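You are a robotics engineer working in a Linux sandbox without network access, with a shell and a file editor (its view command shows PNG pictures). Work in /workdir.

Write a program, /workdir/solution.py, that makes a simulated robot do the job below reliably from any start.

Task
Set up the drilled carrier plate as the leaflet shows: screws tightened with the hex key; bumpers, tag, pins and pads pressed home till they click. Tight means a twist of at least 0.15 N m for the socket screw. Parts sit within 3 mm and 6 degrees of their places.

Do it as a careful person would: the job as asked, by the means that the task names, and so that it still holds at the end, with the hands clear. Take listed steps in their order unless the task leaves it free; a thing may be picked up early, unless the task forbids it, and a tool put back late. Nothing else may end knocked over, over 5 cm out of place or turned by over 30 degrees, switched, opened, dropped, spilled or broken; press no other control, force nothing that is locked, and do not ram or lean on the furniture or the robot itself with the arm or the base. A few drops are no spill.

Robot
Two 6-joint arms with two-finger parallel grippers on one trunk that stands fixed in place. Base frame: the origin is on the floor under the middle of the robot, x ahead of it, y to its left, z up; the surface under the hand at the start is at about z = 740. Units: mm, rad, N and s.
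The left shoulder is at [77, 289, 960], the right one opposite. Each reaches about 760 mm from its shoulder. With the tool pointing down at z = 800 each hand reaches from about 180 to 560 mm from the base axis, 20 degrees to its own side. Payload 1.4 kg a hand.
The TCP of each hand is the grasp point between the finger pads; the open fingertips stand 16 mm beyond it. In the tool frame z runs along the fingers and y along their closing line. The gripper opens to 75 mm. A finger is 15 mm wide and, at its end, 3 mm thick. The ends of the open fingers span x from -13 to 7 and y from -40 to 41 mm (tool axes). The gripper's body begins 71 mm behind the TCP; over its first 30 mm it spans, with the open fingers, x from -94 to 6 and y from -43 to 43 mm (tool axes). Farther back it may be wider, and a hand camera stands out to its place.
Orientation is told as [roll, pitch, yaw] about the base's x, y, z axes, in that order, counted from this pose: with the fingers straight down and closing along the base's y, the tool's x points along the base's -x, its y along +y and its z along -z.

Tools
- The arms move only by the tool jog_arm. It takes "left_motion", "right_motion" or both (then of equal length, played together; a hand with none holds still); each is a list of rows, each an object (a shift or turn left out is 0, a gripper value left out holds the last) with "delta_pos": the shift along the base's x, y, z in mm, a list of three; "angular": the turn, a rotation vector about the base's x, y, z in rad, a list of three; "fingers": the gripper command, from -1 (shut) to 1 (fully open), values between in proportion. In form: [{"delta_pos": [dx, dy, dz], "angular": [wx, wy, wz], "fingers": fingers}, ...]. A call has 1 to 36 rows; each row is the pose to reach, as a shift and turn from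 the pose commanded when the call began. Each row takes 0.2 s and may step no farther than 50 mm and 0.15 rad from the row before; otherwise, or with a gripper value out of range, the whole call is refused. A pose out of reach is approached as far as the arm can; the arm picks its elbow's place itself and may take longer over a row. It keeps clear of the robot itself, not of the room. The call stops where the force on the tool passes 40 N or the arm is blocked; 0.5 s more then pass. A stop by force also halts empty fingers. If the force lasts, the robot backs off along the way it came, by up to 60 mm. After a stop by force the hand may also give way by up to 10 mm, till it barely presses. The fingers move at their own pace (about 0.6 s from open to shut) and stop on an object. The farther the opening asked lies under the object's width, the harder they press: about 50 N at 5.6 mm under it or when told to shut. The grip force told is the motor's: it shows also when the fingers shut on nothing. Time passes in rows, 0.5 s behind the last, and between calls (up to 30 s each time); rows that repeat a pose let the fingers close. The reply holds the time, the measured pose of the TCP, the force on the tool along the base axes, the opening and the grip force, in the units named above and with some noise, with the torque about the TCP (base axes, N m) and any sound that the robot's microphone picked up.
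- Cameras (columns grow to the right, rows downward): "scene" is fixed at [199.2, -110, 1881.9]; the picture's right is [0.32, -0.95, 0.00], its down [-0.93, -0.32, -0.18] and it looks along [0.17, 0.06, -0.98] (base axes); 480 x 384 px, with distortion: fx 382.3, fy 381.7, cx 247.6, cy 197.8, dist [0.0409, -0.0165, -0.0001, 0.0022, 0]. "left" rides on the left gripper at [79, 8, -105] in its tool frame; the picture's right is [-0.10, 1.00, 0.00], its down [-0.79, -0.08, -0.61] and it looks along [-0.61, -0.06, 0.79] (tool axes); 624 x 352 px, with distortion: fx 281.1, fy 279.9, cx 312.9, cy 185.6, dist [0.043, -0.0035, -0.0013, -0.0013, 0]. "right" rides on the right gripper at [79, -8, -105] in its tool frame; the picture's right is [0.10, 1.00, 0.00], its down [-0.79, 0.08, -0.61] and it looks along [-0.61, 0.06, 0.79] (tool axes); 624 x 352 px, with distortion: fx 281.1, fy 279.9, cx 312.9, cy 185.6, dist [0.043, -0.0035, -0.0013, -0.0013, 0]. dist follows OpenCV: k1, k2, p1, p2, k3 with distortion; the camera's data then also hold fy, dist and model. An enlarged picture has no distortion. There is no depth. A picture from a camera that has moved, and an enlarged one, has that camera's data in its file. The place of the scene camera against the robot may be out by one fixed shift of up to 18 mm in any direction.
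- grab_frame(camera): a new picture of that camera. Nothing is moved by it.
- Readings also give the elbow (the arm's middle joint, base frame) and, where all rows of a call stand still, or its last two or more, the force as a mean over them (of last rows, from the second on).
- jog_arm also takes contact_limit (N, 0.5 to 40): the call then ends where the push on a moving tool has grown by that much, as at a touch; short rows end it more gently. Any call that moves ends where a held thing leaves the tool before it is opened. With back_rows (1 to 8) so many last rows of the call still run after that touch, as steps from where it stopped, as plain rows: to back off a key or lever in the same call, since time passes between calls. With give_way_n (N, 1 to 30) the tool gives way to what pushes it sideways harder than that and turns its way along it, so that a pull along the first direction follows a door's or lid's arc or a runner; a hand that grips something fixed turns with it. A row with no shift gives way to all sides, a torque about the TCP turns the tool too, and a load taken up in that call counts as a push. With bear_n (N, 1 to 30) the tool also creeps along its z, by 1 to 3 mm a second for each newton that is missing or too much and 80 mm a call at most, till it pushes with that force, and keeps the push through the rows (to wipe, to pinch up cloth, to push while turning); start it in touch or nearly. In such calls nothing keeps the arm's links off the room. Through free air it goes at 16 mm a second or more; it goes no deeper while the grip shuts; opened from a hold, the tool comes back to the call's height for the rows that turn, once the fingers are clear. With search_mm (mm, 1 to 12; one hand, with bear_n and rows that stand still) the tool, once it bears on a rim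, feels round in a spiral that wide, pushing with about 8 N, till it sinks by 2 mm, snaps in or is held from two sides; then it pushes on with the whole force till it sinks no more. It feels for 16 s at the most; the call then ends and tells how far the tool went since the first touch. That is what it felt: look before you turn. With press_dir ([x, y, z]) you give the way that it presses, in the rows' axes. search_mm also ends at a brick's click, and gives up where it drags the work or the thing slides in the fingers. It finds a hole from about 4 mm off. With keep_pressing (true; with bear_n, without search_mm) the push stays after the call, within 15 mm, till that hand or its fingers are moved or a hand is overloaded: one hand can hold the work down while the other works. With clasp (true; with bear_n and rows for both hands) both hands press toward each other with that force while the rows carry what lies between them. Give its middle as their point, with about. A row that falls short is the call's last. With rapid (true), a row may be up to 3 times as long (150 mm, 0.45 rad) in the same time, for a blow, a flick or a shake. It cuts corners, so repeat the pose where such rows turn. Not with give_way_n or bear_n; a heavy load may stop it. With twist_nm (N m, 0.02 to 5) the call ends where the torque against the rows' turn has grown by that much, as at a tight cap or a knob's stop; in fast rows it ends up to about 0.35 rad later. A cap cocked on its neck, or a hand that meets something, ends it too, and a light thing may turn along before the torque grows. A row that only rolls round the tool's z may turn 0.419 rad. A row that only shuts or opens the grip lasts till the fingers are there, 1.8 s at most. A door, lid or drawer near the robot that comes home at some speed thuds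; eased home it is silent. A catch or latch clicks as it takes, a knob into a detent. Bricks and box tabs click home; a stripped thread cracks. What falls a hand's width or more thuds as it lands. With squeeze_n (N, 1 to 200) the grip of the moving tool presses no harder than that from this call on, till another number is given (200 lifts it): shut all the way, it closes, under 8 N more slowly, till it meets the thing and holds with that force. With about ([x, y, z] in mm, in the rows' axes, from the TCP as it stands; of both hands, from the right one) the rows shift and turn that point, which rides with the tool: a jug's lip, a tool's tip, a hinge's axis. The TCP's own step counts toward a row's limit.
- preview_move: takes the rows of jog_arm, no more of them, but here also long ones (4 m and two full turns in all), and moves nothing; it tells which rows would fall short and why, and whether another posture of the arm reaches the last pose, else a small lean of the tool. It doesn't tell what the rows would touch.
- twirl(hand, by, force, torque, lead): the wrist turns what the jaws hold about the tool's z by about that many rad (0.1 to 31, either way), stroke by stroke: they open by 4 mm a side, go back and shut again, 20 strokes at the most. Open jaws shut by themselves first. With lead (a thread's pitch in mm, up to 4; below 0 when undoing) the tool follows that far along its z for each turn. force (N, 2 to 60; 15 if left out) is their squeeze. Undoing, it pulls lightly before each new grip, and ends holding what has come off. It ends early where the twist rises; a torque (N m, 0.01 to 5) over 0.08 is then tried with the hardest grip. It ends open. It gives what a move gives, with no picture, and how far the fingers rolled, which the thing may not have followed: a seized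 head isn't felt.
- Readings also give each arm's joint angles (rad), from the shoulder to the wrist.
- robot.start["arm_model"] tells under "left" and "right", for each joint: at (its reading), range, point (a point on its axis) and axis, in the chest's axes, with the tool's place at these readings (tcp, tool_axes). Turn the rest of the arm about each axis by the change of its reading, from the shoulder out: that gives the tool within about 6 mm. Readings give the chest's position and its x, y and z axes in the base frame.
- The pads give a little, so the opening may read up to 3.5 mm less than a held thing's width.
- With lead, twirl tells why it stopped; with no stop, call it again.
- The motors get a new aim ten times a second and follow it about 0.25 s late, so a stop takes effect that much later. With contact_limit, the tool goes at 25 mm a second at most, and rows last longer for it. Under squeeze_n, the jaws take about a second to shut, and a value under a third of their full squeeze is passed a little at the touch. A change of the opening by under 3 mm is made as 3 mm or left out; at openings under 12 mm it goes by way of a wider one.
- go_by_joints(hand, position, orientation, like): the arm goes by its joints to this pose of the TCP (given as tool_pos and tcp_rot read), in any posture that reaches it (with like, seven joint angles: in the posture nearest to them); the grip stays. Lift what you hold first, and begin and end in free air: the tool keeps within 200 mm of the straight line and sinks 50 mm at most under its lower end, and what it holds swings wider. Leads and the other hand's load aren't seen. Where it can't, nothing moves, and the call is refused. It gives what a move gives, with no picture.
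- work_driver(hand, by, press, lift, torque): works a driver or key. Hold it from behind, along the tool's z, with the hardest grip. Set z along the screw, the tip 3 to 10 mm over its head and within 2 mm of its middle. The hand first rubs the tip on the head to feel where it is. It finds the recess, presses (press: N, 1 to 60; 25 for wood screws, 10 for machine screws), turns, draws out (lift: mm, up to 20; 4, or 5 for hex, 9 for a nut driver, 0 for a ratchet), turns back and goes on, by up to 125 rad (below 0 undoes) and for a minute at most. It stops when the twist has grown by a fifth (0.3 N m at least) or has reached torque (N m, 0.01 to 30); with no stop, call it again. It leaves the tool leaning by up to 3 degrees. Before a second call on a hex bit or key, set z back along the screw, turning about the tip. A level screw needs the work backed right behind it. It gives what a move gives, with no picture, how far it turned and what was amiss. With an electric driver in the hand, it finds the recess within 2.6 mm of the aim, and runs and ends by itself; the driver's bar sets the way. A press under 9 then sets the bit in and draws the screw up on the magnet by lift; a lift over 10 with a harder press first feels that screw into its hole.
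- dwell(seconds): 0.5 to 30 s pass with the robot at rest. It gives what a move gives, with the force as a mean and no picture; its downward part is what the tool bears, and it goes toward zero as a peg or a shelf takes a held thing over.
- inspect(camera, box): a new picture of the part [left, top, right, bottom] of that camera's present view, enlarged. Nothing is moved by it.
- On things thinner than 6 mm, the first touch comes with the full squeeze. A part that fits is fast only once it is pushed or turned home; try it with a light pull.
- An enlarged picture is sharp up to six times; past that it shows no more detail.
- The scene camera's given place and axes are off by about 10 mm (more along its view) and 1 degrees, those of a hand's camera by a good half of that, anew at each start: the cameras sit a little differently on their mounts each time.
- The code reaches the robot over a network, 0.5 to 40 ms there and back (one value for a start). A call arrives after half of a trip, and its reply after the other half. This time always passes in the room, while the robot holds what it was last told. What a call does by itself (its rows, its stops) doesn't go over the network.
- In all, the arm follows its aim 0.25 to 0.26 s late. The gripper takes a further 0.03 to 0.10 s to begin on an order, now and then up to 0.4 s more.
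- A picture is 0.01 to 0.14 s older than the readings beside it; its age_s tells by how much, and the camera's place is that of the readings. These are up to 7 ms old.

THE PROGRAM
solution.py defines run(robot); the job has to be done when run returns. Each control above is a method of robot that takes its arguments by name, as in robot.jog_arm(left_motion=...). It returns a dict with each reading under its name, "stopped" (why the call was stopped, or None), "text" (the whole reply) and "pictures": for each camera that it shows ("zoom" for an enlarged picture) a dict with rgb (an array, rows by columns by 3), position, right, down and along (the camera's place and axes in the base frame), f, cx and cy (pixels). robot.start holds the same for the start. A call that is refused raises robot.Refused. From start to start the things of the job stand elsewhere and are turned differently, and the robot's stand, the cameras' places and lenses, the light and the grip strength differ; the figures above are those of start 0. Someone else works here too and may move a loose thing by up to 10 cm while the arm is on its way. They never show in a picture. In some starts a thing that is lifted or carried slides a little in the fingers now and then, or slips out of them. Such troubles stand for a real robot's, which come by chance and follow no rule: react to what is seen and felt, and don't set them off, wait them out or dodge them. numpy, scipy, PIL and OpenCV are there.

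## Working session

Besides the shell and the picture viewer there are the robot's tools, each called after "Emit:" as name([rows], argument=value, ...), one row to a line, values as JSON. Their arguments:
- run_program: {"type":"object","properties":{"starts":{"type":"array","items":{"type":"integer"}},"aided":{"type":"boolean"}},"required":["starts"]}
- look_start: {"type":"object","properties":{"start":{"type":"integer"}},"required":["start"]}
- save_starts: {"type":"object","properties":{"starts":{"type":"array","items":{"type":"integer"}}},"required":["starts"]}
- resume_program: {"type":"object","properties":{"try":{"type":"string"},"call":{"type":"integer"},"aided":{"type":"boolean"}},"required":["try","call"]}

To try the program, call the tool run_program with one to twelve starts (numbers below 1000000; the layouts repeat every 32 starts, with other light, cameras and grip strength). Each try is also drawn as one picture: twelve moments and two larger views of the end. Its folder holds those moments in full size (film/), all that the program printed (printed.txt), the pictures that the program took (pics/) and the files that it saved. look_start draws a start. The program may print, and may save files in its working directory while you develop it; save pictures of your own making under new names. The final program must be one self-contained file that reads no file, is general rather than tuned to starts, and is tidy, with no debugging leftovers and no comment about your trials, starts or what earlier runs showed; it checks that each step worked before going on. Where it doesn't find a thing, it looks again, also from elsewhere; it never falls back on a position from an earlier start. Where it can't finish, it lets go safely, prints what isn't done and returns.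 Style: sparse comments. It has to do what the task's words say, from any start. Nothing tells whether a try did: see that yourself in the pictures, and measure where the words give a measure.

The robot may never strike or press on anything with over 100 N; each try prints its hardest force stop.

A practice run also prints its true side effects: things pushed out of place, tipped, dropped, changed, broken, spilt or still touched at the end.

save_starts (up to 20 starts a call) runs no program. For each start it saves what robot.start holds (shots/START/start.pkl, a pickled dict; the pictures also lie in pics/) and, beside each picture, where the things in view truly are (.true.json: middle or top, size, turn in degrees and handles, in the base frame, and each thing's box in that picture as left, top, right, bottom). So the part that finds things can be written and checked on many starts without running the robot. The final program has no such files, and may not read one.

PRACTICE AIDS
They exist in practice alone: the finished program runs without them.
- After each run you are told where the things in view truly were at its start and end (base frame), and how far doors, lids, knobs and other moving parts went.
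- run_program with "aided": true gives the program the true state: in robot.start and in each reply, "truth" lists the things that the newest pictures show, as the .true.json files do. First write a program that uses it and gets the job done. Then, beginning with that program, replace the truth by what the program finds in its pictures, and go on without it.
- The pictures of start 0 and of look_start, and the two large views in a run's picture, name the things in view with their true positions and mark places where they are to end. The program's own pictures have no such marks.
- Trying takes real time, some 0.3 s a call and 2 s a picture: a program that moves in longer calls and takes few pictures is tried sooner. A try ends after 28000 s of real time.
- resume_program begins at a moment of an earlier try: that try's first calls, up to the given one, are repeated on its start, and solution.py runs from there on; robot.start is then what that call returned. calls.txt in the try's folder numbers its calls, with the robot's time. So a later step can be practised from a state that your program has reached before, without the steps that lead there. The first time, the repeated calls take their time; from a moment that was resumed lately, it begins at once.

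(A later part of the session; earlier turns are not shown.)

Emit:
run_program(starts=[129,131,133,135,137,138,139,143,144,148,152,154])

```text
start 129: the program ran to its end; ended at 2356 s after 1468 calls; force stops 0; side effects: setup post1 is still touched; picture: runs/030_start129/film.png
truly, at the start (base frame, mm): tall rest post middle [346.0, 155.0, 776.0], turned 49.0 degrees; tall rest post middle [630.0, 102.0, 776.0], turned 17.0 degrees; short rest post middle [634.0, 42.0, 766.0], turned -161.0 degrees; short rest post middle [329.0, -52.0, 766.0], turned -28.0 degrees; end guide middle [589.0, -251.0, 749.0], turned 69.0 degrees; end guide middle [715.0, -405.0, 749.0], turned -98.0 degrees; rest pad middle [638.0, -349.0, 747.0], turned 13.0 degrees; rest pad middle [358.0, -150.0, 747.0], turned -36.0 degrees; rest pad middle [479.0, -446.0, 755.0], turned 80.0 degrees; rest pad middle [318.0, -374.0, 747.0], turned -8.0 degrees; thin locating pin middle [484.0, 213.0, 792.0], turned -91.0 degrees; thick locating pin middle [427.0, 357.0, 752.0], turned 14.0 degrees; round data tag middle [467.0, 418.0, 751.0], turned -27.0 degrees; corner bumper middle [688.0, -343.0, 749.0], turned -42.0 degrees; corner bumper middle [331.0, -316.0, 749.0], turned 161.0 degrees; corner bumper middle [460.0, -571.0, 749.0], turned 93.0 degrees
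truly, at the end (base frame, mm): tall rest post middle [544.0, 26.0, 790.0], turned 47.0 degrees; tall rest post middle [551.0, -132.0, 830.0], turned 5.0 degrees; short rest post middle [443.0, -85.0, 781.0], turned -149.0 degrees; short rest post middle [448.0, 31.0, 781.0], turned -1.0 degrees; end guide middle [486.0, -176.0, 777.0], turned -93.0 degrees; end guide middle [498.0, 72.0, 777.0], turned 87.0 degrees; rest pad middle [638.0, -349.0, 747.0], turned 13.0 degrees; rest pad middle [362.0, -7.0, 747.0], turned 65.0 degrees; rest pad middle [318.0, -374.0, 747.0], turned -8.0 degrees; thin locating pin middle [367.0, 62.0, 750.0], turned -15.0 degrees; thick locating pin middle [494.0, -92.0, 799.0], turned 134.0 degrees; round data tag middle [441.0, -23.0, 770.0], turned 30.0 degrees; corner bumper middle [568.0, 79.0, 777.0], turned -14.0 degrees; corner bumper middle [416.0, -182.0, 777.0], turned 160.0 degrees; corner bumper middle [556.0, -189.0, 777.0], turned 11.0 degrees; corner bumper middle [428.0, 86.0, 777.0], turned 49.0 degrees
survey t 180 []
the hex key does not find the hole in its block
LAYING KEY 1166
returned True 1404
a straight move leaves the reach of the arm
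a straight move leaves the reach of the arm
the bumper is not where it was
the thin pin does not go in at thin
the thin pin is not where it was
no thin pin can be brought to its place
no thin pin can be brought to its place
no thin pin can be brought to its place
the black post does not go in at C
ABORT
t 2356 calls 1468 cpu 207

start 131: the program ran to its end; ended at 1767 s after 1145 calls; force stops 0; side effects: none; picture: runs/030_start131/film.png
truly, at the start (base frame, mm): tall rest post middle [481.0, 454.0, 776.0], turned 47.0 degrees; tall rest post middle [671.0, 17.0, 776.0], turned 165.0 degrees; short rest post middle [388.0, 455.0, 766.0], turned 85.0 degrees; short rest post middle [658.0, 90.0, 766.0], turned -135.0 degrees; end guide middle [336.0, -86.0, 749.0], turned -8.0 degrees; end guide middle [643.0, -232.0, 749.0], turned 11.0 degrees; rest pad middle [364.0, -12.0, 747.0], turned -139.0 degrees; rest pad middle [397.0, -480.0, 747.0], turned -130.0 degrees; rest pad middle [657.0, -322.0, 747.0], turned -167.0 degrees; rest pad middle [540.0, -322.0, 747.0], turned -164.0 degrees; thin locating pin middle [455.0, 280.0, 792.0], turned -90.0 degrees; thick locating pin middle [365.0, 143.0, 752.0], turned 133.0 degrees; round data tag middle [452.0, 391.0, 751.0], turned -149.0 degrees; corner bumper middle [313.0, -247.0, 749.0], turned -26.0 degrees; corner bumper middle [660.0, -32.0, 749.0], turned 86.0 degrees; corner bumper middle [707.0, -328.0, 749.0], turned 81.0 degrees
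truly, at the end (base frame, mm): tall rest post middle [548.0, 81.0, 790.0], turned 68.0 degrees; tall rest post middle [548.0, -79.0, 790.0], turned 155.0 degrees; short rest post middle [452.0, -35.0, 781.0], turned 168.0 degrees; short rest post middle [452.0, 81.0, 781.0], turned -148.0 degrees; end guide middle [499.0, -123.0, 777.0], turned -90.0 degrees; end guide middle [500.0, 125.0, 777.0], turned 90.0 degrees; rest pad middle [452.0, 81.0, 806.0], turned -93.0 degrees; rest pad middle [452.0, -35.0, 806.0], turned -37.0 degrees; rest pad middle [548.0, 81.0, 826.0], turned -135.0 degrees; rest pad middle [548.0, -79.0, 826.0], turned -175.0 degrees; thin locating pin middle [504.0, 41.0, 799.0], turned -84.0 degrees; thick locating pin middle [504.0, -39.0, 799.0], turned 120.0 degrees; round data tag middle [448.0, 27.0, 770.0], turned -132.0 degrees; corner bumper middle [570.0, -133.0, 777.0], turned 20.0 degrees; corner bumper middle [570.0, 135.0, 777.0], turned 74.0 degrees; corner bumper middle [430.0, 135.0, 777.0], turned 83.0 degrees
survey t 176 []
the end guide is not where it was
the hex key does not find the hole in its block
the hex key does not go down into its block
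The plate is set up.
t 1767 calls 1145 cpu 143

start 133: the program ran to its end; ended at 1644 s after 1111 calls; force stops 0; side effects: none; picture: runs/030_start133/film.png
truly, at the start (base frame, mm): tall rest post middle [382.0, 91.0, 776.0], turned -12.0 degrees; tall rest post middle [390.0, 339.0, 776.0], turned 31.0 degrees; short rest post middle [664.0, 476.0, 766.0], turned 179.0 degrees; short rest post middle [387.0, 249.0, 766.0], turned 167.0 degrees; end guide middle [595.0, -388.0, 749.0], turned 110.0 degrees; end guide middle [663.0, -219.0, 749.0], turned -137.0 degrees; rest pad middle [378.0, -203.0, 747.0], turned -127.0 degrees; rest pad middle [407.0, 22.0, 747.0], turned 148.0 degrees; rest pad middle [662.0, -140.0, 747.0], turned 105.0 degrees; rest pad middle [448.0, -183.0, 755.0], turned -165.0 degrees; thin locating pin middle [505.0, 380.0, 792.0], turned -90.0 degrees; thick locating pin middle [458.0, 512.0, 752.0], turned -45.0 degrees; round data tag middle [456.0, 289.0, 750.0], turned 76.0 degrees; corner bumper middle [381.0, -112.0, 749.0], turned -19.0 degrees; corner bumper middle [696.0, 86.0, 749.0], turned 14.0 degrees; corner bumper middle [451.0, -119.0, 757.0], turned 1.0 degrees
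truly, at the end (base frame, mm): tall rest post middle [599.0, 21.0, 790.0], turned -44.0 degrees; tall rest post middle [598.0, 181.0, 790.0], turned -28.0 degrees; end guide middle [551.0, -23.0, 777.0], turned -90.0 degrees; end guide middle [549.0, 224.0, 777.0], turned 90.0 degrees; rest pad middle [502.0, 180.0, 806.0], turned -51.0 degrees; rest pad middle [598.0, 181.0, 826.0], turned 148.0 degrees; rest pad middle [599.0, 21.0, 826.0], turned 139.0 degrees; rest pad middle [503.0, 64.0, 806.0], turned -164.0 degrees; thin locating pin middle [554.0, 141.0, 799.0], turned -89.0 degrees; thick locating pin middle [555.0, 61.0, 799.0], turned 151.0 degrees; round data tag middle [498.0, 126.0, 770.0], turned 50.0 degrees; corner bumper middle [480.0, 234.0, 777.0], turned -65.0 degrees; corner bumper middle [620.0, 235.0, 777.0], turned 30.0 degrees; corner bumper middle [481.0, -34.0, 777.0], turned -43.0 degrees; corner bumper middle [621.0, -33.0, 777.0], turned -33.0 degrees; socket screw middle [550.0, 230.0, 777.0], turned 102.0 degrees
survey t 143 []
the bumper is not where it was
The plate is set up.
t 1644 calls 1111 cpu 113

start 135: the program ran to its end; ended at 1790 s after 1195 calls; force stops 0; side effects: none; picture: runs/030_start135/film.png
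truly, at the start (base frame, mm): tall rest post middle [586.0, 387.0, 776.0], turned 1.0 degrees; tall rest post middle [331.0, 428.0, 776.0], turned -127.0 degrees; short rest post middle [334.0, 539.0, 766.0], turned -63.0 degrees; short rest post middle [342.0, 321.0, 766.0], turned -94.0 degrees; end guide middle [419.0, -332.0, 749.0], turned -30.0 degrees; end guide middle [570.0, -162.0, 749.0], turned 75.0 degrees; rest pad middle [621.0, -222.0, 747.0], turned -16.0 degrees; rest pad middle [327.0, 145.0, 747.0], turned -150.0 degrees; rest pad middle [336.0, 48.0, 747.0], turned -167.0 degrees; rest pad middle [656.0, -85.0, 747.0], turned 133.0 degrees; thin locating pin middle [474.0, 401.0, 792.0], turned -88.0 degrees; thick locating pin middle [477.0, 550.0, 752.0], turned -66.0 degrees; round data tag middle [382.0, 262.0, 751.0], turned 1.0 degrees; corner bumper middle [756.0, -187.0, 749.0], turned -36.0 degrees; corner bumper middle [335.0, -113.0, 749.0], turned 61.0 degrees; corner bumper middle [645.0, 14.0, 749.0], turned -129.0 degrees
truly, at the end (base frame, mm): tall rest post middle [548.0, 70.0, 790.0], turned -15.0 degrees; tall rest post middle [548.0, 230.0, 790.0], turned -110.0 degrees; end guide middle [500.0, 274.0, 777.0], turned 90.0 degrees; end guide middle [500.0, 26.0, 777.0], turned -90.0 degrees; rest pad middle [548.0, 70.0, 826.0], turned -1.0 degrees; rest pad middle [452.0, 230.0, 806.0], turned -151.0 degrees; rest pad middle [452.0, 114.0, 806.0], turned 118.0 degrees; rest pad middle [548.0, 230.0, 826.0], turned 116.0 degrees; thin locating pin middle [504.0, 190.0, 799.0], turned -30.0 degrees; thick locating pin middle [504.0, 110.0, 799.0], turned 48.0 degrees; round data tag middle [448.0, 176.0, 769.0],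 turned 0.0 degrees; corner bumper middle [570.0, 284.0, 777.0], turned -47.0 degrees; corner bumper middle [430.0, 284.0, 777.0], turned 28.0 degrees; corner bumper middle [570.0, 16.0, 777.0], turned -136.0 degrees; corner bumper middle [430.0, 16.0, 777.0], turned 135.0 degrees; socket screw middle [500.0, 279.0, 784.0], turned -105.0 degrees
survey t 182 []
the screw has turned in the fingers
the screw has turned in the fingers
the screw has turned in the fingers
the screw is not where it was
the screw is not where it was
Not done: screw at left.
t 1790 calls 1195 cpu 175

start 137: the program ran to its end; ended at 1993 s after 1237 calls; force stops 0; side effects: none; picture: runs/030_start137/film.png
truly, at the start (base frame, mm): tall rest post middle [280.0, 471.0, 776.0], turned 140.0 degrees; tall rest post middle [235.0, 396.0, 776.0], turned 166.0 degrees; short rest post middle [232.0, 147.0, 766.0], turned -101.0 degrees; short rest post middle [349.0, 503.0, 766.0], turned -94.0 degrees; end guide middle [495.0, -137.0, 749.0], turned -94.0 degrees; end guide middle [484.0, -436.0, 749.0], turned -25.0 degrees; rest pad middle [244.0, 69.0, 747.0], turned -35.0 degrees; rest pad middle [216.0, -14.0, 747.0], turned -96.0 degrees; rest pad middle [461.0, -201.0, 747.0], turned 78.0 degrees; rest pad middle [232.0, -238.0, 747.0], turned 80.0 degrees; thin locating pin middle [355.0, 330.0, 792.0], turned -90.0 degrees; thick locating pin middle [210.0, 301.0, 752.0], turned 135.0 degrees; round data tag middle [300.0, 239.0, 750.0], turned 133.0 degrees; corner bumper middle [227.0, -172.0, 749.0], turned 82.0 degrees; corner bumper middle [323.0, -435.0, 749.0], turned 138.0 degrees; corner bumper middle [215.0, -370.0, 749.0], turned -80.0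 degrees
truly, at the end (base frame, mm): tall rest post middle [448.0, -30.0, 790.0], turned 124.0 degrees; tall rest post middle [448.0, 130.0, 790.0], turned 166.0 degrees; short rest post middle [352.0, 14.0, 781.0], turned -11.0 degrees; short rest post middle [352.0, 130.0, 781.0], turned -128.0 degrees; end guide middle [400.0, -74.0, 777.0], turned -90.0 degrees; end guide middle [399.0, 174.0, 777.0], turned 90.0 degrees; rest pad middle [352.0, 130.0, 806.0], turned 39.0 degrees; rest pad middle [448.0, 130.0, 826.0], turned -38.0 degrees; rest pad middle [448.0, -30.0, 826.0], turned 18.0 degrees; rest pad middle [352.0, 14.0, 806.0], turned 94.0 degrees; thin locating pin middle [404.0, 90.0, 799.0], turned -87.0 degrees; thick locating pin middle [404.0, 10.0, 799.0], turned 84.0 degrees; round data tag middle [348.0, 76.0, 770.0], turned -12.0 degrees; corner bumper middle [470.0, -84.0, 777.0], turned 17.0 degrees; corner bumper middle [330.0, 184.0, 777.0], turned -145.0 degrees; corner bumper middle [330.0, -84.0, 777.0], turned -76.0 degrees
survey t 168 []
stopped in row 6 (left hand): the held thing left the tool; the commanded pose is now the measured one
the hex key is not where it was
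no hex key can be brought to its place
no hex key can be brought to its place
The plate is set up.
t 1993 calls 1237 cpu 187

start 138: the program ran to its end; ended at 1598 s after 1073 calls; force stops 0; side effects: none; picture: runs/030_start138/film.png
truly, at the start (base frame, mm): tall rest post middle [274.0, 504.0, 776.0], turned 168.0 degrees; tall rest post middle [558.0, 153.0, 776.0], turned 11.0 degrees; short rest post middle [250.0, 326.0, 766.0], turned 68.0 degrees; short rest post middle [422.0, 491.0, 750.0], turned -5.0 degrees; end guide middle [525.0, -153.0, 749.0], turned 168.0 degrees; end guide middle [546.0, -306.0, 749.0], turned 139.0 degrees; rest pad middle [525.0, 48.0, 747.0], turned -92.0 degrees; rest pad middle [452.0, -95.0, 747.0], turned -24.0 degrees; rest pad middle [453.0, -153.0, 747.0], turned -127.0 degrees; rest pad middle [236.0, -279.0, 747.0], turned -130.0 degrees; thin locating pin middle [377.0, 375.0, 792.0], turned -94.0 degrees; thick locating pin middle [254.0, 230.0, 752.0], turned -47.0 degrees; round data tag middle [400.0, 524.0, 751.0], turned -79.0 degrees; corner bumper middle [253.0, -224.0, 749.0], turned 31.0 degrees; corner bumper middle [339.0, -176.0, 757.0], turned 149.0 degrees; corner bumper middle [304.0, -416.0, 749.0], turned 156.0 degrees
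truly, at the end (base frame, mm): tall rest post middle [448.0, 180.0, 790.0], turned 167.0 degrees; tall rest post middle [448.0, 20.0, 790.0], turned -5.0 degrees; end guide middle [400.0, 224.0, 777.0], turned 90.0 degrees; end guide middle [400.0, -24.0, 777.0], turned -90.0 degrees; rest pad middle [448.0, 180.0, 826.0], turned -107.0 degrees; rest pad middle [352.0, 180.0, 806.0], turned -8.0 degrees; rest pad middle [352.0, 64.0, 806.0], turned -52.0 degrees; rest pad middle [448.0, 20.0, 826.0], turned 169.0 degrees; thin locating pin middle [404.0, 140.0, 799.0], turned -94.0 degrees; thick locating pin middle [405.0, 60.0, 799.0], turned -167.0 degrees; round data tag middle [348.0, 126.0, 770.0], turned -66.0 degrees; corner bumper middle [470.0, -34.0, 777.0], turned -30.0 degrees; corner bumper middle [330.0, -34.0, 777.0], turned 148.0 degrees; corner bumper middle [330.0, 234.0, 777.0], turned -143.0 degrees; corner bumper middle [470.0, 234.0, 777.0], turned 89.0 degrees; socket screw middle [400.0, 229.0, 777.0], turned 123.0 degrees
survey t 179 []
the hex key does not find the hole in its block
The plate is set up.
t 1598 calls 1073 cpu 126

start 139: the program ran to its end; ended at 2275 s after 1395 calls; force stops 1, the hardest at 40 N; side effects: none; picture: runs/030_start139/film.png
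truly, at the start (base frame, mm): tall rest post middle [447.0, 449.0, 776.0], turned 164.0 degrees; tall rest post middle [518.0, 494.0, 776.0], turned 58.0 degrees; short rest post middle [404.0, 247.0, 766.0], turned -79.0 degrees; short rest post middle [620.0, 373.0, 766.0], turned 140.0 degrees; end guide middle [704.0, -219.0, 749.0], turned -113.0 degrees; end guide middle [709.0, -362.0, 749.0], turned 52.0 degrees; rest pad middle [710.0, -114.0, 747.0], turned -49.0 degrees; rest pad middle [520.0, -351.0, 755.0], turned -133.0 degrees; rest pad middle [505.0, -242.0, 755.0], turned 124.0 degrees; rest pad middle [389.0, -263.0, 747.0], turned -50.0 degrees; thin locating pin middle [524.0, 324.0, 792.0], turned -90.0 degrees; thick locating pin middle [410.0, 158.0, 752.0], turned -149.0 degrees; round data tag middle [378.0, 112.0, 751.0], turned -60.0 degrees; corner bumper middle [692.0, 10.0, 749.0], turned -47.0 degrees; corner bumper middle [561.0, -451.0, 749.0], turned -36.0 degrees; corner bumper middle [478.0, -295.0, 757.0], turned 123.0 degrees
truly, at the end (base frame, mm): tall rest post middle [597.0, 129.0, 790.0], turned 104.0 degrees; tall rest post middle [597.0, -31.0, 790.0], turned 50.0 degrees; short rest post middle [501.0, 129.0, 781.0], turned -109.0 degrees; end guide middle [549.0, 173.0, 777.0], turned 90.0 degrees; end guide middle [549.0, -75.0, 777.0], turned -91.0 degrees; rest pad middle [597.0, 129.0, 826.0], turned -50.0 degrees; rest pad middle [597.0, -31.0, 826.0], turned -109.0 degrees; rest pad middle [501.0, 13.0, 806.0], turned 121.0 degrees; rest pad middle [501.0, 129.0, 806.0], turned -21.0 degrees; thin locating pin middle [553.0, 89.0, 799.0], turned -106.0 degrees; thick locating pin middle [553.0, 9.0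, 799.0], turned -32.0 degrees; round data tag middle [497.0, 75.0, 770.0], turned 59.0 degrees; corner bumper middle [619.0, 183.0, 777.0], turned 44.0 degrees; corner bumper middle [479.0, 183.0, 777.0], turned 2.0 degrees; corner bumper middle [479.0, -85.0, 777.0], turned 94.0 degrees; corner bumper middle [619.0, -85.0, 777.0], turned 120.0 degrees
survey t 181 []
LAYING KEY 1125
the bumper is not where it was
the bumper is not where it was
the bumper is not where it was
the bumper is not where it was
the bumper is not where it was
returned False 1414
the bumper is not where it was
the bumper is not where it was
stopped in row 3 (right hand): the force on the tool passed its limit at 40 N (the readings are from after the stop); the commanded pose is now the measured one
The plate is set up.
t 2275 calls 1395 cpu 178

start 143: the program ran to its end; ended at 1644 s after 1062 calls; force stops 0; side effects: none; picture: runs/030_start143/film.png
truly, at the start (base frame, mm): tall rest post middle [377.0, 245.0, 776.0], turned 160.0 degrees; tall rest post middle [361.0, -11.0, 776.0], turned 106.0 degrees; short rest post middle [542.0, 536.0, 766.0], turned 37.0 degrees; short rest post middle [562.0, 305.0, 766.0], turned -138.0 degrees; end guide middle [610.0, -107.0, 749.0], turned -87.0 degrees; end guide middle [567.0, -199.0, 749.0], turned 42.0 degrees; rest pad middle [703.0, -264.0, 747.0], turned 74.0 degrees; rest pad middle [623.0, 20.0, 747.0], turned 84.0 degrees; rest pad middle [558.0, -301.0, 747.0], turned 179.0 degrees; rest pad middle [349.0, -145.0, 747.0], turned -156.0 degrees; thin locating pin middle [455.0, 380.0, 792.0], turned -90.0 degrees; thick locating pin middle [375.0, 146.0, 752.0], turned 76.0 degrees; round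 data tag middle [543.0, 472.0, 751.0], turned -20.0 degrees; corner bumper middle [338.0, -97.0, 749.0], turned 172.0 degrees; corner bumper middle [663.0, -315.0, 749.0], turned -163.0 degrees; corner bumper middle [412.0, -128.0, 757.0], turned 172.0 degrees
truly, at the end (base frame, mm): tall rest post middle [547.0, 180.0, 790.0], turned -124.0 degrees; tall rest post middle [547.0, 20.0, 790.0], turned 92.0 degrees; short rest post middle [451.0, 64.0, 781.0], turned -137.0 degrees; end guide middle [499.0, -24.0, 777.0], turned -90.0 degrees; end guide middle [499.0, 224.0, 777.0], turned 90.0 degrees; rest pad middle [547.0, 20.0, 826.0], turned 76.0 degrees; rest pad middle [547.0, 180.0, 826.0], turned 46.0 degrees; rest pad middle [451.0, 64.0, 806.0], turned 175.0 degrees; rest pad middle [451.0, 180.0, 806.0], turned -138.0 degrees; thin locating pin middle [504.0, 140.0, 799.0], turned -88.0 degrees; thick locating pin middle [504.0, 60.0, 799.0], turned -134.0 degrees; round data tag middle [447.0, 126.0, 770.0], turned -34.0 degrees; corner bumper middle [429.0, 234.0, 777.0], turned 171.0 degrees; corner bumper middle [569.0, 234.0, 777.0], turned 15.0 degrees; corner bumper middle [430.0, -34.0, 777.0], turned 170.0 degrees; corner bumper middle [570.0, -34.0, 777.0], turned 120.0 degrees
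survey t 164 []
the pad is not where it was
The plate is set up.
t 1644 calls 1062 cpu 128

start 144: the program ran to its end; ended at 1801 s after 1166 calls; force stops 0; side effects: none; picture: runs/030_start144/film.png
truly, at the start (base frame, mm): tall rest post middle [442.0, 264.0, 770.0], turned 174.0 degrees; tall rest post middle [621.0, 235.0, 776.0], turned -137.0 degrees; short rest post middle [340.0, 324.0, 766.0], turned 81.0 degrees; short rest post middle [585.0, 504.0, 766.0], turned -152.0 degrees; end guide middle [683.0, 1.0, 749.0], turned -1.0 degrees; end guide middle [682.0, -138.0, 749.0], turned -14.0 degrees; rest pad middle [747.0, -318.0, 747.0], turned -109.0 degrees; rest pad middle [338.0, -42.0, 747.0], turned 9.0 degrees; rest pad middle [754.0, -137.0, 747.0], turned 33.0 degrees; rest pad middle [544.0, -320.0, 747.0], turned -63.0 degrees; thin locating pin middle [457.0, 372.0, 792.0], turned -91.0 degrees; thick locating pin middle [373.0, 529.0, 752.0], turned 33.0 degrees; round data tag middle [322.0, 140.0, 751.0], turned 65.0 degrees; corner bumper middle [572.0, -252.0, 749.0], turned -31.0 degrees; corner bumper middle [377.0, 59.0, 749.0], turned -172.0 degrees; corner bumper middle [339.0, -328.0, 749.0], turned 14.0 degrees
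truly, at the end (base frame, mm): tall rest post middle [548.0, 180.0, 790.0], turned -51.0 degrees; tall rest post middle [548.0, 20.0, 790.0], turned -149.0 degrees; short rest post middle [452.0, 64.0, 781.0], turned 81.0 degrees; short rest post middle [452.0, 180.0, 781.0], turned -152.0 degrees; end guide middle [500.0, -24.0, 777.0], turned -90.0 degrees; end guide middle [499.0, 224.0, 777.0], turned 90.0 degrees; rest pad middle [548.0, 20.0, 826.0], turned -109.0 degrees; rest pad middle [452.0, 180.0, 806.0], turned 10.0 degrees; rest pad middle [548.0, 180.0, 826.0], turned 18.0 degrees; rest pad middle [452.0, 64.0, 806.0], turned -66.0 degrees; thin locating pin middle [504.0, 140.0, 799.0], turned -91.0 degrees; thick locating pin middle [504.0, 60.0, 799.0], turned 153.0 degrees; round data tag middle [448.0, 126.0, 770.0], turned 65.0 degrees; corner bumper middle [570.0, 234.0, 777.0], turned -30.0 degrees; corner bumper middle [430.0, 234.0, 777.0], turned -78.0 degrees; corner bumper middle [430.0, -34.0, 777.0], turned 16.0 degrees
survey t 151 []
The plate is set up.
t 1800 calls 1166 cpu 130

start 148: the program ran to its end; ended at 2351 s after 1340 calls; force stops 0; side effects: setup post3 is still touched; picture: runs/030_start148/film.png
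truly, at the start (base frame, mm): tall rest post middle [293.0, 468.0, 776.0], turned -164.0 degrees; tall rest post middle [471.0, 269.0, 767.0], turned -73.0 degrees; short rest post middle [294.0, 395.0, 766.0], turned -165.0 degrees; short rest post middle [403.0, 487.0, 766.0], turned -31.0 degrees; end guide middle [661.0, -157.0, 749.0], turned 60.0 degrees; end guide middle [535.0, -167.0, 749.0], turned -102.0 degrees; rest pad middle [316.0, -67.0, 747.0], turned -63.0 degrees; rest pad middle [273.0, 15.0, 747.0], turned -177.0 degrees; rest pad middle [494.0, -281.0, 747.0], turned -35.0 degrees; rest pad middle [443.0, -178.0, 755.0], turned 91.0 degrees; thin locating pin middle [405.0, 380.0, 792.0], turned -90.0 degrees; thick locating pin middle [587.0, 496.0, 752.0], turned 92.0 degrees; round data tag middle [257.0, 318.0, 751.0], turned -156.0 degrees; corner bumper middle [582.0, 172.0, 749.0], turned -11.0 degrees; corner bumper middle [652.0, -231.0, 749.0], turned -6.0 degrees; corner bumper middle [577.0, -263.0, 749.0], turned 80.0 degrees
truly, at the end (base frame, mm): tall rest post middle [295.0, 178.0, 777.0], turned -94.0 degrees; short rest post middle [402.0, 64.0, 781.0], turned -134.0 degrees; short rest post middle [403.0, 179.0, 801.0], turned -62.0 degrees; end guide middle [450.0, 224.0, 777.0], turned 90.0 degrees; end guide middle [450.0, -24.0, 777.0], turned -90.0 degrees; rest pad middle [316.0, -67.0, 747.0], turned -63.0 degrees; rest pad middle [273.0, 15.0, 747.0], turned -177.0 degrees; rest pad middle [494.0, -281.0, 747.0], turned -35.0 degrees; rest pad middle [443.0, -178.0, 755.0], turned 91.0 degrees; thin locating pin middle [454.0, 140.0, 799.0], turned -81.0 degrees; thick locating pin middle [454.0, 60.0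, 799.0], turned -165.0 degrees; round data tag middle [398.0, 126.0, 769.0], turned -109.0 degrees; corner bumper middle [520.0, 234.0, 777.0], turned 7.0 degrees; corner bumper middle [380.0, 234.0, 777.0], turned 54.0 degrees; corner bumper middle [520.0, -34.0, 777.0], turned 81.0 degrees; corner bumper middle [380.0, -34.0, 777.0], turned 134.0 degrees
survey t 160 []
a straight move leaves the reach of the arm
LAYING KEY 1020
no hex key can be brought to its place
the hex key is not where it was
no hex key can be brought to its place
no hex key can be brought to its place
no hex key can be brought to its place
returned False 1870
ABORT
t 2351 calls 1340 cpu 225

start 152: the program ran to its end; ended at 2111 s after 1407 calls; force stops 0; side effects: none; picture: runs/030_start152/film.png
truly, at the start (base frame, mm): tall rest post middle [657.0, 273.0, 776.0], turned 29.0 degrees; tall rest post middle [323.0, 378.0, 776.0], turned 29.0 degrees; short rest post middle [422.0, 502.0, 766.0], turned 11.0 degrees; short rest post middle [324.0, 93.0, 766.0], turned 153.0 degrees; end guide middle [645.0, -116.0, 749.0], turned -7.0 degrees; end guide middle [601.0, -405.0, 749.0], turned -106.0 degrees; rest pad middle [576.0, -208.0, 747.0], turned 140.0 degrees; rest pad middle [363.0, 23.0, 747.0], turned 122.0 degrees; rest pad middle [371.0, -52.0, 747.0], turned 69.0 degrees; rest pad middle [426.0, -385.0, 747.0], turned 94.0 degrees; thin locating pin middle [469.0, 381.0, 792.0], turned -90.0 degrees; thick locating pin middle [355.0, 329.0, 752.0], turned 91.0 degrees; round data tag middle [351.0, 254.0, 751.0], turned -81.0 degrees; corner bumper middle [628.0, 17.0, 749.0], turned 68.0 degrees; corner bumper middle [756.0, -254.0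, 749.0], turned 49.0 degrees; corner bumper middle [485.0, -389.0, 749.0], turned -10.0 degrees
truly, at the end (base frame, mm): tall rest post middle [547.0, 20.0, 790.0], turned 19.0 degrees; tall rest post middle [548.0, 180.0, 790.0], turned 45.0 degrees; short rest post middle [452.0, 180.0, 781.0], turned -20.0 degrees; short rest post middle [451.0, 64.0, 781.0], turned 152.0 degrees; end guide middle [499.0, -24.0, 777.0], turned -90.0 degrees; end guide middle [500.0, 224.0, 777.0], turned 89.0 degrees; rest pad middle [547.0, 20.0, 826.0], turned 173.0 degrees; rest pad middle [548.0, 180.0, 826.0], turned 121.0 degrees; rest pad middle [452.0, 180.0, 806.0], turned 53.0 degrees; rest pad middle [451.0, 64.0, 806.0], turned 124.0 degrees; thin locating pin middle [504.0, 140.0, 799.0], turned -92.0 degrees; thick locating pin middle [503.0, 60.0, 799.0], turned 89.0 degrees; round data tag middle [448.0, 126.0, 770.0], turned -81.0 degrees; corner bumper middle [570.0, 234.0, 777.0], turned 98.0 degrees; corner bumper middle [430.0, 234.0, 777.0], turned 15.0 degrees; corner bumper middle [569.0, -34.0, 777.0], turned -13.0 degrees
survey t 154 []
the screw does not go in at left
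stopped in row 4 (left hand): the held thing left the tool; the commanded pose is now the measured one
the other hand missed the hex key
the key block cannot be reached with this hold
the black post slipped out
the pad is not where it was
The plate is set up.
t 2111 calls 1407 cpu 147

start 154: the program ran to its end; ended at 1655 s after 1080 calls; force stops 0; side effects: none; picture: runs/030_start154/film.png
truly, at the start (base frame, mm): tall rest post middle [349.0, 427.0, 776.0], turned 6.0 degrees; tall rest post middle [320.0, 353.0, 776.0], turned -38.0 degrees; short rest post middle [363.0, 85.0, 766.0], turned -94.0 degrees; short rest post middle [337.0, 193.0, 766.0], turned -139.0 degrees; end guide middle [524.0, -435.0, 749.0], turned 93.0 degrees; end guide middle [769.0, -238.0, 749.0], turned -107.0 degrees; rest pad middle [558.0, -319.0, 747.0], turned -109.0 degrees; rest pad middle [358.0, 11.0, 747.0], turned -78.0 degrees; rest pad middle [325.0, -400.0, 747.0], turned -132.0 degrees; rest pad middle [569.0, -201.0, 747.0], turned 131.0 degrees; thin locating pin middle [474.0, 325.0, 792.0], turned -93.0 degrees; thick locating pin middle [632.0, 253.0, 752.0], turned -144.0 degrees; round data tag middle [403.0, 473.0, 751.0], turned 43.0 degrees; corner bumper middle [617.0, -136.0, 749.0], turned 155.0 degrees; corner bumper middle [663.0, 66.0, 749.0], turned 61.0 degrees; corner bumper middle [484.0, -171.0, 757.0], turned -19.0 degrees
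truly, at the end (base frame, mm): tall rest post middle [547.0, -30.0, 790.0], turned 7.0 degrees; tall rest post middle [548.0, 130.0, 790.0], turned 0.0 degrees; end guide middle [499.0, -74.0, 777.0], turned -90.0 degrees; end guide middle [499.0, 174.0, 777.0], turned 90.0 degrees; rest pad middle [547.0, -30.0, 826.0], turned -105.0 degrees; rest pad middle [451.0, 130.0, 806.0], turned -17.0 degrees; rest pad middle [452.0, 14.0, 806.0], turned -129.0 degrees; rest pad middle [548.0, 130.0, 826.0], turned 140.0 degrees; thin locating pin middle [504.0, 90.0, 799.0], turned -48.0 degrees; thick locating pin middle [504.0, 10.0, 799.0], turned 33.0 degrees; round data tag middle [448.0, 76.0, 770.0], turned 44.0 degrees; corner bumper middle [429.0, 184.0, 777.0], turned -157.0 degrees; corner bumper middle [569.0, 184.0, 777.0], turned 77.0 degrees; corner bumper middle [430.0, -84.0, 777.0], turned -16.0 degrees; corner bumper middle [570.0, -84.0, 777.0], turned 144.0 degrees; blue parts block middle [474.0, 325.0, 750.0], turned -93.0 degrees
survey t 156 []
the pad is not where it was
The plate is set up.
t 1656 calls 1080 cpu 132
```

```bash
cd /workdir/dev; cat ev.sh; cat lg.sh; ./ev.sh 030_start135 170 | head -60
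```

```text
#!/bin/bash
# usage: ev.sh RUN_start [width] : events
grep -n "^=====\|^trouble\|^search\|^drag\|^again\|^gaps" /workdir/runs/$1*/log.txt | sed 's/np.float64//g; s/array//g; s/  */ /g; s/\[ /[/g; s/ \]/]/g; s/(\(0\.[0-9][0-9]\)[0-9]*)/\1/g; s/, False//g; s/, True/^/g; s/\.[0-9][0-9],/,/g' | tr -d "'" | cut -c1-${2:-170}
#!/bin/bash
# usage: lg.sh RUN_start from to [width]
sed -n "$2,$3p" /workdir/runs/$1*/log.txt | grep -v "jog_arm.*} $\| inspect \|grab_frame\| dwell " | sed 's/np.float64//g; s/  */ /g; s/\[ /[/g; s/ \]/]/g' | cut -c1-${4:-150}
100:===== left end guide [(right, 50, 30), (left, 50, 0)] lean 0.0 3.34 t 182.3
178:===== right end guide [(right, 50, 30), (left, 50, 15)] lean 15.0 4.06 t 235.2
267:===== right screw [(left, 7.8, 7), (right^, 13, 51)] lean 15.0 10.1 t 304.0
287:===== right screw [(right^, 13, 81)] lean 30.0 6.95 t 319.2
316:===== right screw [] lean 23.9 0.41 t 347.4
355:===== left screw [(left, 7.8, 17), (right^, 13, 82)] lean 60.0 18.74 t 367.1
409:trouble the screw has turned in the fingers
412:===== left screw [(left^, 7.8, 44), (right^, 13, 53)] lean 60.0 18.13 t 425.6
473:trouble the screw has turned in the fingers
476:===== left screw [(left^, 7.8, 44), (right^, 13, 53)] lean 60.0 18.65 t 483.1
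537:trouble the screw has turned in the fingers
540:===== left screw [(left^, 7.8, 59), (right^, 13, 53)] lean 60.0 18.44 t 541.6
637:trouble the screw is not where it was
647:search [507.52 269.5 778.] [] [(tag, ([389.2 , 254, 750.1]), (1.0065294516062968)), (black post, ([595, 376, 776.]), 0.81), (thin pin, ([483, 392, 792.58]), 0.59), (s
672:===== left screw [(left, 13, 28)] lean 55.0 7.6 t 690.1
677:trouble the screw is not where it was
687:search [296.96 197.09 750.] [] [(pad, ([331, 138, 746.7]), 0.94), (tag, ([389.2 , 254, 750.1]), (1.0065294516062968)), (gold post, ([350, 314, 765.99]), 0.73)]
870:gaps [6.5 5.96 5.47 4.9 4.4 3.82 3.31 2.8 2.17 1.68 1.05 1.05 0.52 0.08]
1057:===== tag tag [(left, 28, 0)] lean 0.0 0.98 t 1031.3
1128:===== corner 4 bumper [(right, 28, 0)] lean 0.0 0.11 t 1064.8
1188:===== corner 3 bumper [(left, 28, 0)] lean 0.0 0.11 t 1101.7
1210:===== corner 3 bumper [] lean 1.18 0.0 t 1122.8
1270:again left 0.0
1305:again left 0.0
1335:===== corner 2 bumper [(right, 28, 45)] lean 45.0 4.72 t 1188.6
1456:drag bumper right [-50.91 50.91 0.] 60.82 [-2.71 -1.41 -2.06]
1458:dragged [-51.77 46.57 -0.5]
1467:search [704.11 -154.87 750.] [] [(pad, ([657, -97, 746.79]), 0.76), (pad, ([620, -233, 746.78]), 0.80), (bumper, ([709, -153, 749.03]), 0.97)]
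1468:===== corner 1 bumper [(right, 28, 45), (left, 28, 15)] lean 15.0 5.59 t 1265.2
1558:===== thin thin pin [(left, 20, 0)] lean 0.0 0.19 t 1334.0
1626:===== thick thick pin [(left, 24, 15), (right^, 24, 48)] lean 30.0 6.32 t 1371.2
1718:===== E gold post [(left, 20, 15)] lean 15.0 0.22 t 1434.3
1781:===== D gold post [(left, 20, 15)] lean 15.0 0.25 t 1471.4
1949:===== A black post [(left, 20, 15)] lean 15.0 0.24 t 1555.3
2007:===== C black post [(left, 20, 30)] lean 30.0 1.29 t 1585.0
2062:===== D pad [(left, 24, 0)] lean 0.0 0.45 t 1615.8
2121:===== E pad [(left, 24, 0)] lean 0.0 0.64 t 1648.1
2180:===== C pad [(right, 24, 38)] lean 38.0 3.08 t 1680.6
2266:===== A pad [(right, 24, 38), (left, 24, 15)] lean 15.0 4.75 t 1721.2
```

```bash
cd /workdir/dev; ./ev.sh 030_start129 170 | head -80
```

```text
96:===== right end guide [(right, 50, 15)] lean 15.0 2.76 t 179.5
158:===== left end guide [(right, 42, 50), (left, 50, 15)] lean 15.0 7.91 t 220.7
242:===== left screw [(left, 13, 52)] lean 30.0 4.02 t 288.2
301:===== right screw [(right, 13, 38)] lean 45.0 5.76 t 334.3
363:again right 0.0
534:gaps [6.5 5.73 5.15 4.46 3.86 3.27 2.57 1.96 1.25 0.65 0.19]
674:gaps [6.5 5.87 5.15 4.51 3.83 3.15 2.5 1.75 1.06 0.43 0.28]
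1212:trouble the hex key does not find the hole in its block
1379:search [491.38 -20.18 778.] [] [(gold post, ([336, -47, 765.99]), 0.69), (hex key, ([529, -15, 774.97]), 0.68)]
1380:===== rough hex key [(left, 38, 33)] lean 0 102.13 t 1221.2
1430:search [490.26 -20.16 778.] [] [(gold post, ([336, -47, 765.99]), 0.69), (hex key, ([491, -37, 774.96]), 0.66)]
1455:===== the key block hex key [(right, 6, 19), (left^, 72, 77)] lean 49.93 14.2 t 1331.0
1556:===== tag tag [(left, 28, 0)] lean 0.0 1.19 t 1404.0
1623:===== corner 4 bumper [(right, 28, 0)] lean 0.0 0.08 t 1438.8
1690:===== corner 2 bumper [(right, 28, 15)] lean 15.0 0.97 t 1474.9
1764:trouble a straight move leaves the reach of the arm
1767:===== corner 3 bumper [(left, 28, 0)] lean 0.0 2.08 t 1525.5
1773:trouble a straight move leaves the reach of the arm
1776:===== corner 2 bumper [] lean 22.04 1.37 t 1538.0
1866:===== corner 3 bumper [(right, 28, 15)] lean 15.0 1.19 t 1578.9
1925:===== corner 1 bumper [(right, 28, 38)] lean 38.0 3.67 t 1615.2
1930:trouble the bumper is not where it was
1940:search [700.73 -333.74 750.] [] [(pad, ([650, -341, 746.79]), 0.84), (bumper, ([702, -335.5 , 749.03]), 0.97)]
1941:===== corner 1 bumper [(right, 28, 45)] lean 45.0 4.24 t 1636.9
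2057:===== thin thin pin [(left, 20, 30)] lean 30.0 1.0 t 1679.3
2340:trouble the thin pin does not go in at thin
2352:===== thin thin pin [(left, 20, 30)] lean 30.0 1.0 t 1844.1
2357:trouble the thin pin is not where it was
2368:search [360.14 21.69 750.] [thin pin] [(gold post, ([336, -47, 765.99]), 0.69), (black post, ([351, 159, 776.01]), 0.59)]
2393:===== rough pad [(right, 24, 14)] lean 0 100.61 t 1936.5
2427:search [371.49 0.08 750.] [] [(pad, ([366, -144, 746.72]), 0.94), (gold post, ([336, -47, 765.99]), 0.69), (pad, ([369, -1, 746.75]), 0.91)]
2428:trouble no thin pin can be brought to its place
2431:trouble no thin pin can be brought to its place
2433:trouble no thin pin can be brought to its place
2436:===== thick thick pin [(left, 24, 15), (right^, 16, 58)] lean 15.0 4.95 t 1990.2
2537:===== D gold post [(left, 20, 0)] lean 0.0 0.07 t 2053.9
2602:===== E gold post [(left, 20, 38)] lean 38.0 2.79 t 2088.8
2698:===== A black post [(left, 20, 30)] lean 30.0 1.04 t 2138.9
2760:===== C black post [(left, 20, 45)] lean 45.0 5.54 t 2169.7
3031:trouble the black post does not go in at C
3041:===== C black post [(right, 20, 15)] lean 15.0 0.52 t 2329.8
```

```bash
cd /workdir/dev; bash lg.sh 030_start135 355 412 150; echo ...; bash lg.sh 030_start135 590 690 150
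```

```text
===== left screw [('left', False, 7.8, 17), ('right', True, 13, 82)] lean 60.0 18.74 t 367.1
[v37 examine]
examine screw 0.66 0.89 103 [0.44 1.37 -1.84] [26.76 50.16]
[v38 examine]
examine screw 0.61 0.9 103 [0.1 -1.19 -0.08] [26.86 50.1]
miss [0.32 0.46 -1.11 -0.39 0.02 0.12]
closed 4.8 7.8 56.9 [0.63 -0.38 0.88 -0.05 -0.1 0.27]
held screw 0.63 70 [-0.89 -0.07 -0.88 0.01 1.48 -0.05]
[v39 held]
held screw 0.71 70 [0.06 0. -0.11 -0. -0.41 -0.04]
[v40 held]
[v41 offered]
offered 0.68 99 [0.26 1.53 -0.6] apart 28.84
[v42 offered]
offered 0.66 77 [-0.63 -0.55 -0.18] apart 12.48
miss [0.59 0.74 -0.19 -0.11 -0.07 -0.03]
[v43 meeting]
closed 11.8 13 56.5 [-0.49 -0.42 -0.09 0.11 0.05 -0.]
slid 0.53 71 0.56 86
held screw 0.53 71 [-0.08 -0.01 0.84 -0.01 0.14 0.02]
[v44 held]
slid 0.53 60 0.64 57
held screw 0.64 57 [-2.32 0.29 3.67 -0.07 -5.77 0.02]
[v45 held]
plate 0.67 582 [0.02 -1.09 -2.15 0.15 0.16 0.35]
[v46 wide]
trouble the screw has turned in the fingers
===== left screw [('left', True, 7.8, 44), ('right', True, 13, 53)] lean 60.0 18.13 t 425.6
...
slid 0.53 72 0.55 64
held screw 0.53 72 [-0.11 -0.3 -0.7 -0.02 1.28 0.13]
[v80 held]
slid 0.51 60 0.5 66
held screw 0.51 60 [-0.04 0.22 0.25 -0. -0.6 -0.06]
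[v81 held]
plate 0.65 688 [-0.88 -1.16 -2.08 -0. 0.02 -0.16]
[v82 wide]
slid 0.5 61 0.45 64
held screw 0.5 61 [0.03 0.05 0. -0.01 -0.05 -0.]
[v83 held]
plate 0.63 675 [0.19 -0.19 -0.08 0.01 -0.01 0.09]
[v84 wide]
hover [-0.06 -1.01 20.32] [0. 0. 0.]
settled [-0.03 0.04 22.21]
touch [0.66 -0.05 17.89]
push 2 [-0.23 1.3 12.72] [-0.14 -0.41] F [1.2 2.3 0.2] 12.2
push 4 [-0.25 1.4 7.82] [-0.16 -0.15] F [1.6 2.3 0.9] 12.2
push 3 [-0.19 1.53 2.69] [-0.14 -0.23] F [1.2 0.4 1.6] 12.2
push 6 [-2.15 1.95 -0.09] [0. -0.] F [-3.2 -4.6 7.2] 10.9
pressed 12 [-2.15 1.95 -0.09]
push 0 [-1.55 -0.06 0.03] [-0.17 -0.19] F [-0.5 0.5 0.2] 10.6
plate 0.64 708 [0.59 -0.42 0.22 -0.08 0.12 0.02]
[v85 seated]
seated 0.53 51 -0.14 [-0.15 0.17 -0.24 -0.1 -0.03 0.]
trouble the screw is not where it was
doubtful [('screw', array([297., 197., 746.]), (0.64), 0.21)]
search [507.52 269.5 778.] [] [('tag', array([389.2 , 254.77, 750.1]), (1.0065294516062968)), ('black post', array([595.49, 376.28, 776.]), (0.8180842
doubtful []
doubtful [('screw', array([297., 197., 746.]), (0.64), 0.21), ('screw', array([480., 450., 763.]), 0.0, 0.3)]
doubtful [('screw', array([297., 197., 746.]), (0.64), 0.21), ('screw', array([480., 450., 763.]), 0.0, 0.3)]
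===== left screw [('left', False, 13, 28)] lean 55.0 7.6 t 690.1
[v86 examine]
examine screw 0.14 -0.83 86 [-2.06 0.83 0.13] [-0.64 -56.87]
trouble the screw is not where it was
doubtful [('screw', array([454., 303., 746.]), (0.95), 0.2), ('screw', array([454., 303., 746.]), (0.93), 0.2), ('screw', array([482., 339., 763.]), 0
search [296.96 197.09 750.] [] [('pad', array([331.33, 138.45, 746.7]), (0.9401634137545083)), ('tag', array([389.2 , 254.77, 750.1]), (1.006529451606
CK seat call 417 t 719.0 cpu 107
run down left [35. 50. 160.]
```

```bash
cd /workdir/dev; export OMP_NUM_THREADS=1 OPENBLAS_NUM_THREADS=1; cat show.py; python show.py 030_start135 85 44 45 46 x1 c2; grep -h "^seated" ../runs/030_*/log.txt ../runs/02[78]_*/log.txt | awk '{print $2,$4}' | sort -k2 -n | head -30 | tr '\n' ';'
```

```text
from harness import *
"show.py RUN_start idx... [RUN_start idx...] [xSCALE] [gGAMMA] [cCOLS] [raw]"
opt=lambda c,d:next((float(a[1:]) for a in sys.argv[1:] if a[0]==c and a[1:2].isdigit()),d)
ims=[];groups=[]
for a in sys.argv[1:]:
    if '_start' in a: groups.append((a,[]))
    elif not(a[0] in 'xgc' and a[1:2].isdigit()) and a!='raw': groups[-1][1].append(a)
for run,sel in groups:
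    for i,v in enumerate(kept(run)):
        if sel and str(i) not in sel and v.info[0] not in sel and v.info[1] not in sel: continue
        items=[(KINDS[v.info[1]].shape,v.info[2])] if v.info[1] in KINDS and 'raw' not in sys.argv else []
        im=np.ascontiguousarray((255*(v.rgb/255.)**opt('g',.7)).astype('u1'))
        im=draw(v,v.pose,items,1,[(v.hand,v.tool,.5)],im=im);cv2.putText(im,f'{run[9:]}:{i} {v.info[0]}',(5,20),0,.6,(255,255,0));ims.append(im)
sheet(ims,int(opt('c',4 if len(ims)>9 else 3 if len(ims)>4 else 2)),opt('x',.6 if len(ims)>9 else .8))
0.63 -0.6;0.53 -0.14;0.57 -0.13;0.66 -0.1;0.63 -0.08;0.7 -0.06;0.55 -0.05;0.58 -0.05;0.38 0.0;0.38 0.0;0.38 0.0;0.39 0.0;0.39 0.0;0.39 0.0;0.41 0.0;0.41 0.0;0.42 0.0;0.42 0.0;0.43 0.0;0.43 0.0;0.44 0.0;0.45 0.0;0.45 0.0;0.45 0.0;0.45 0.0;0.46 0.0;0.46 0.0;0.46 0.0;0.46 0.0;0.47 0.0;
```

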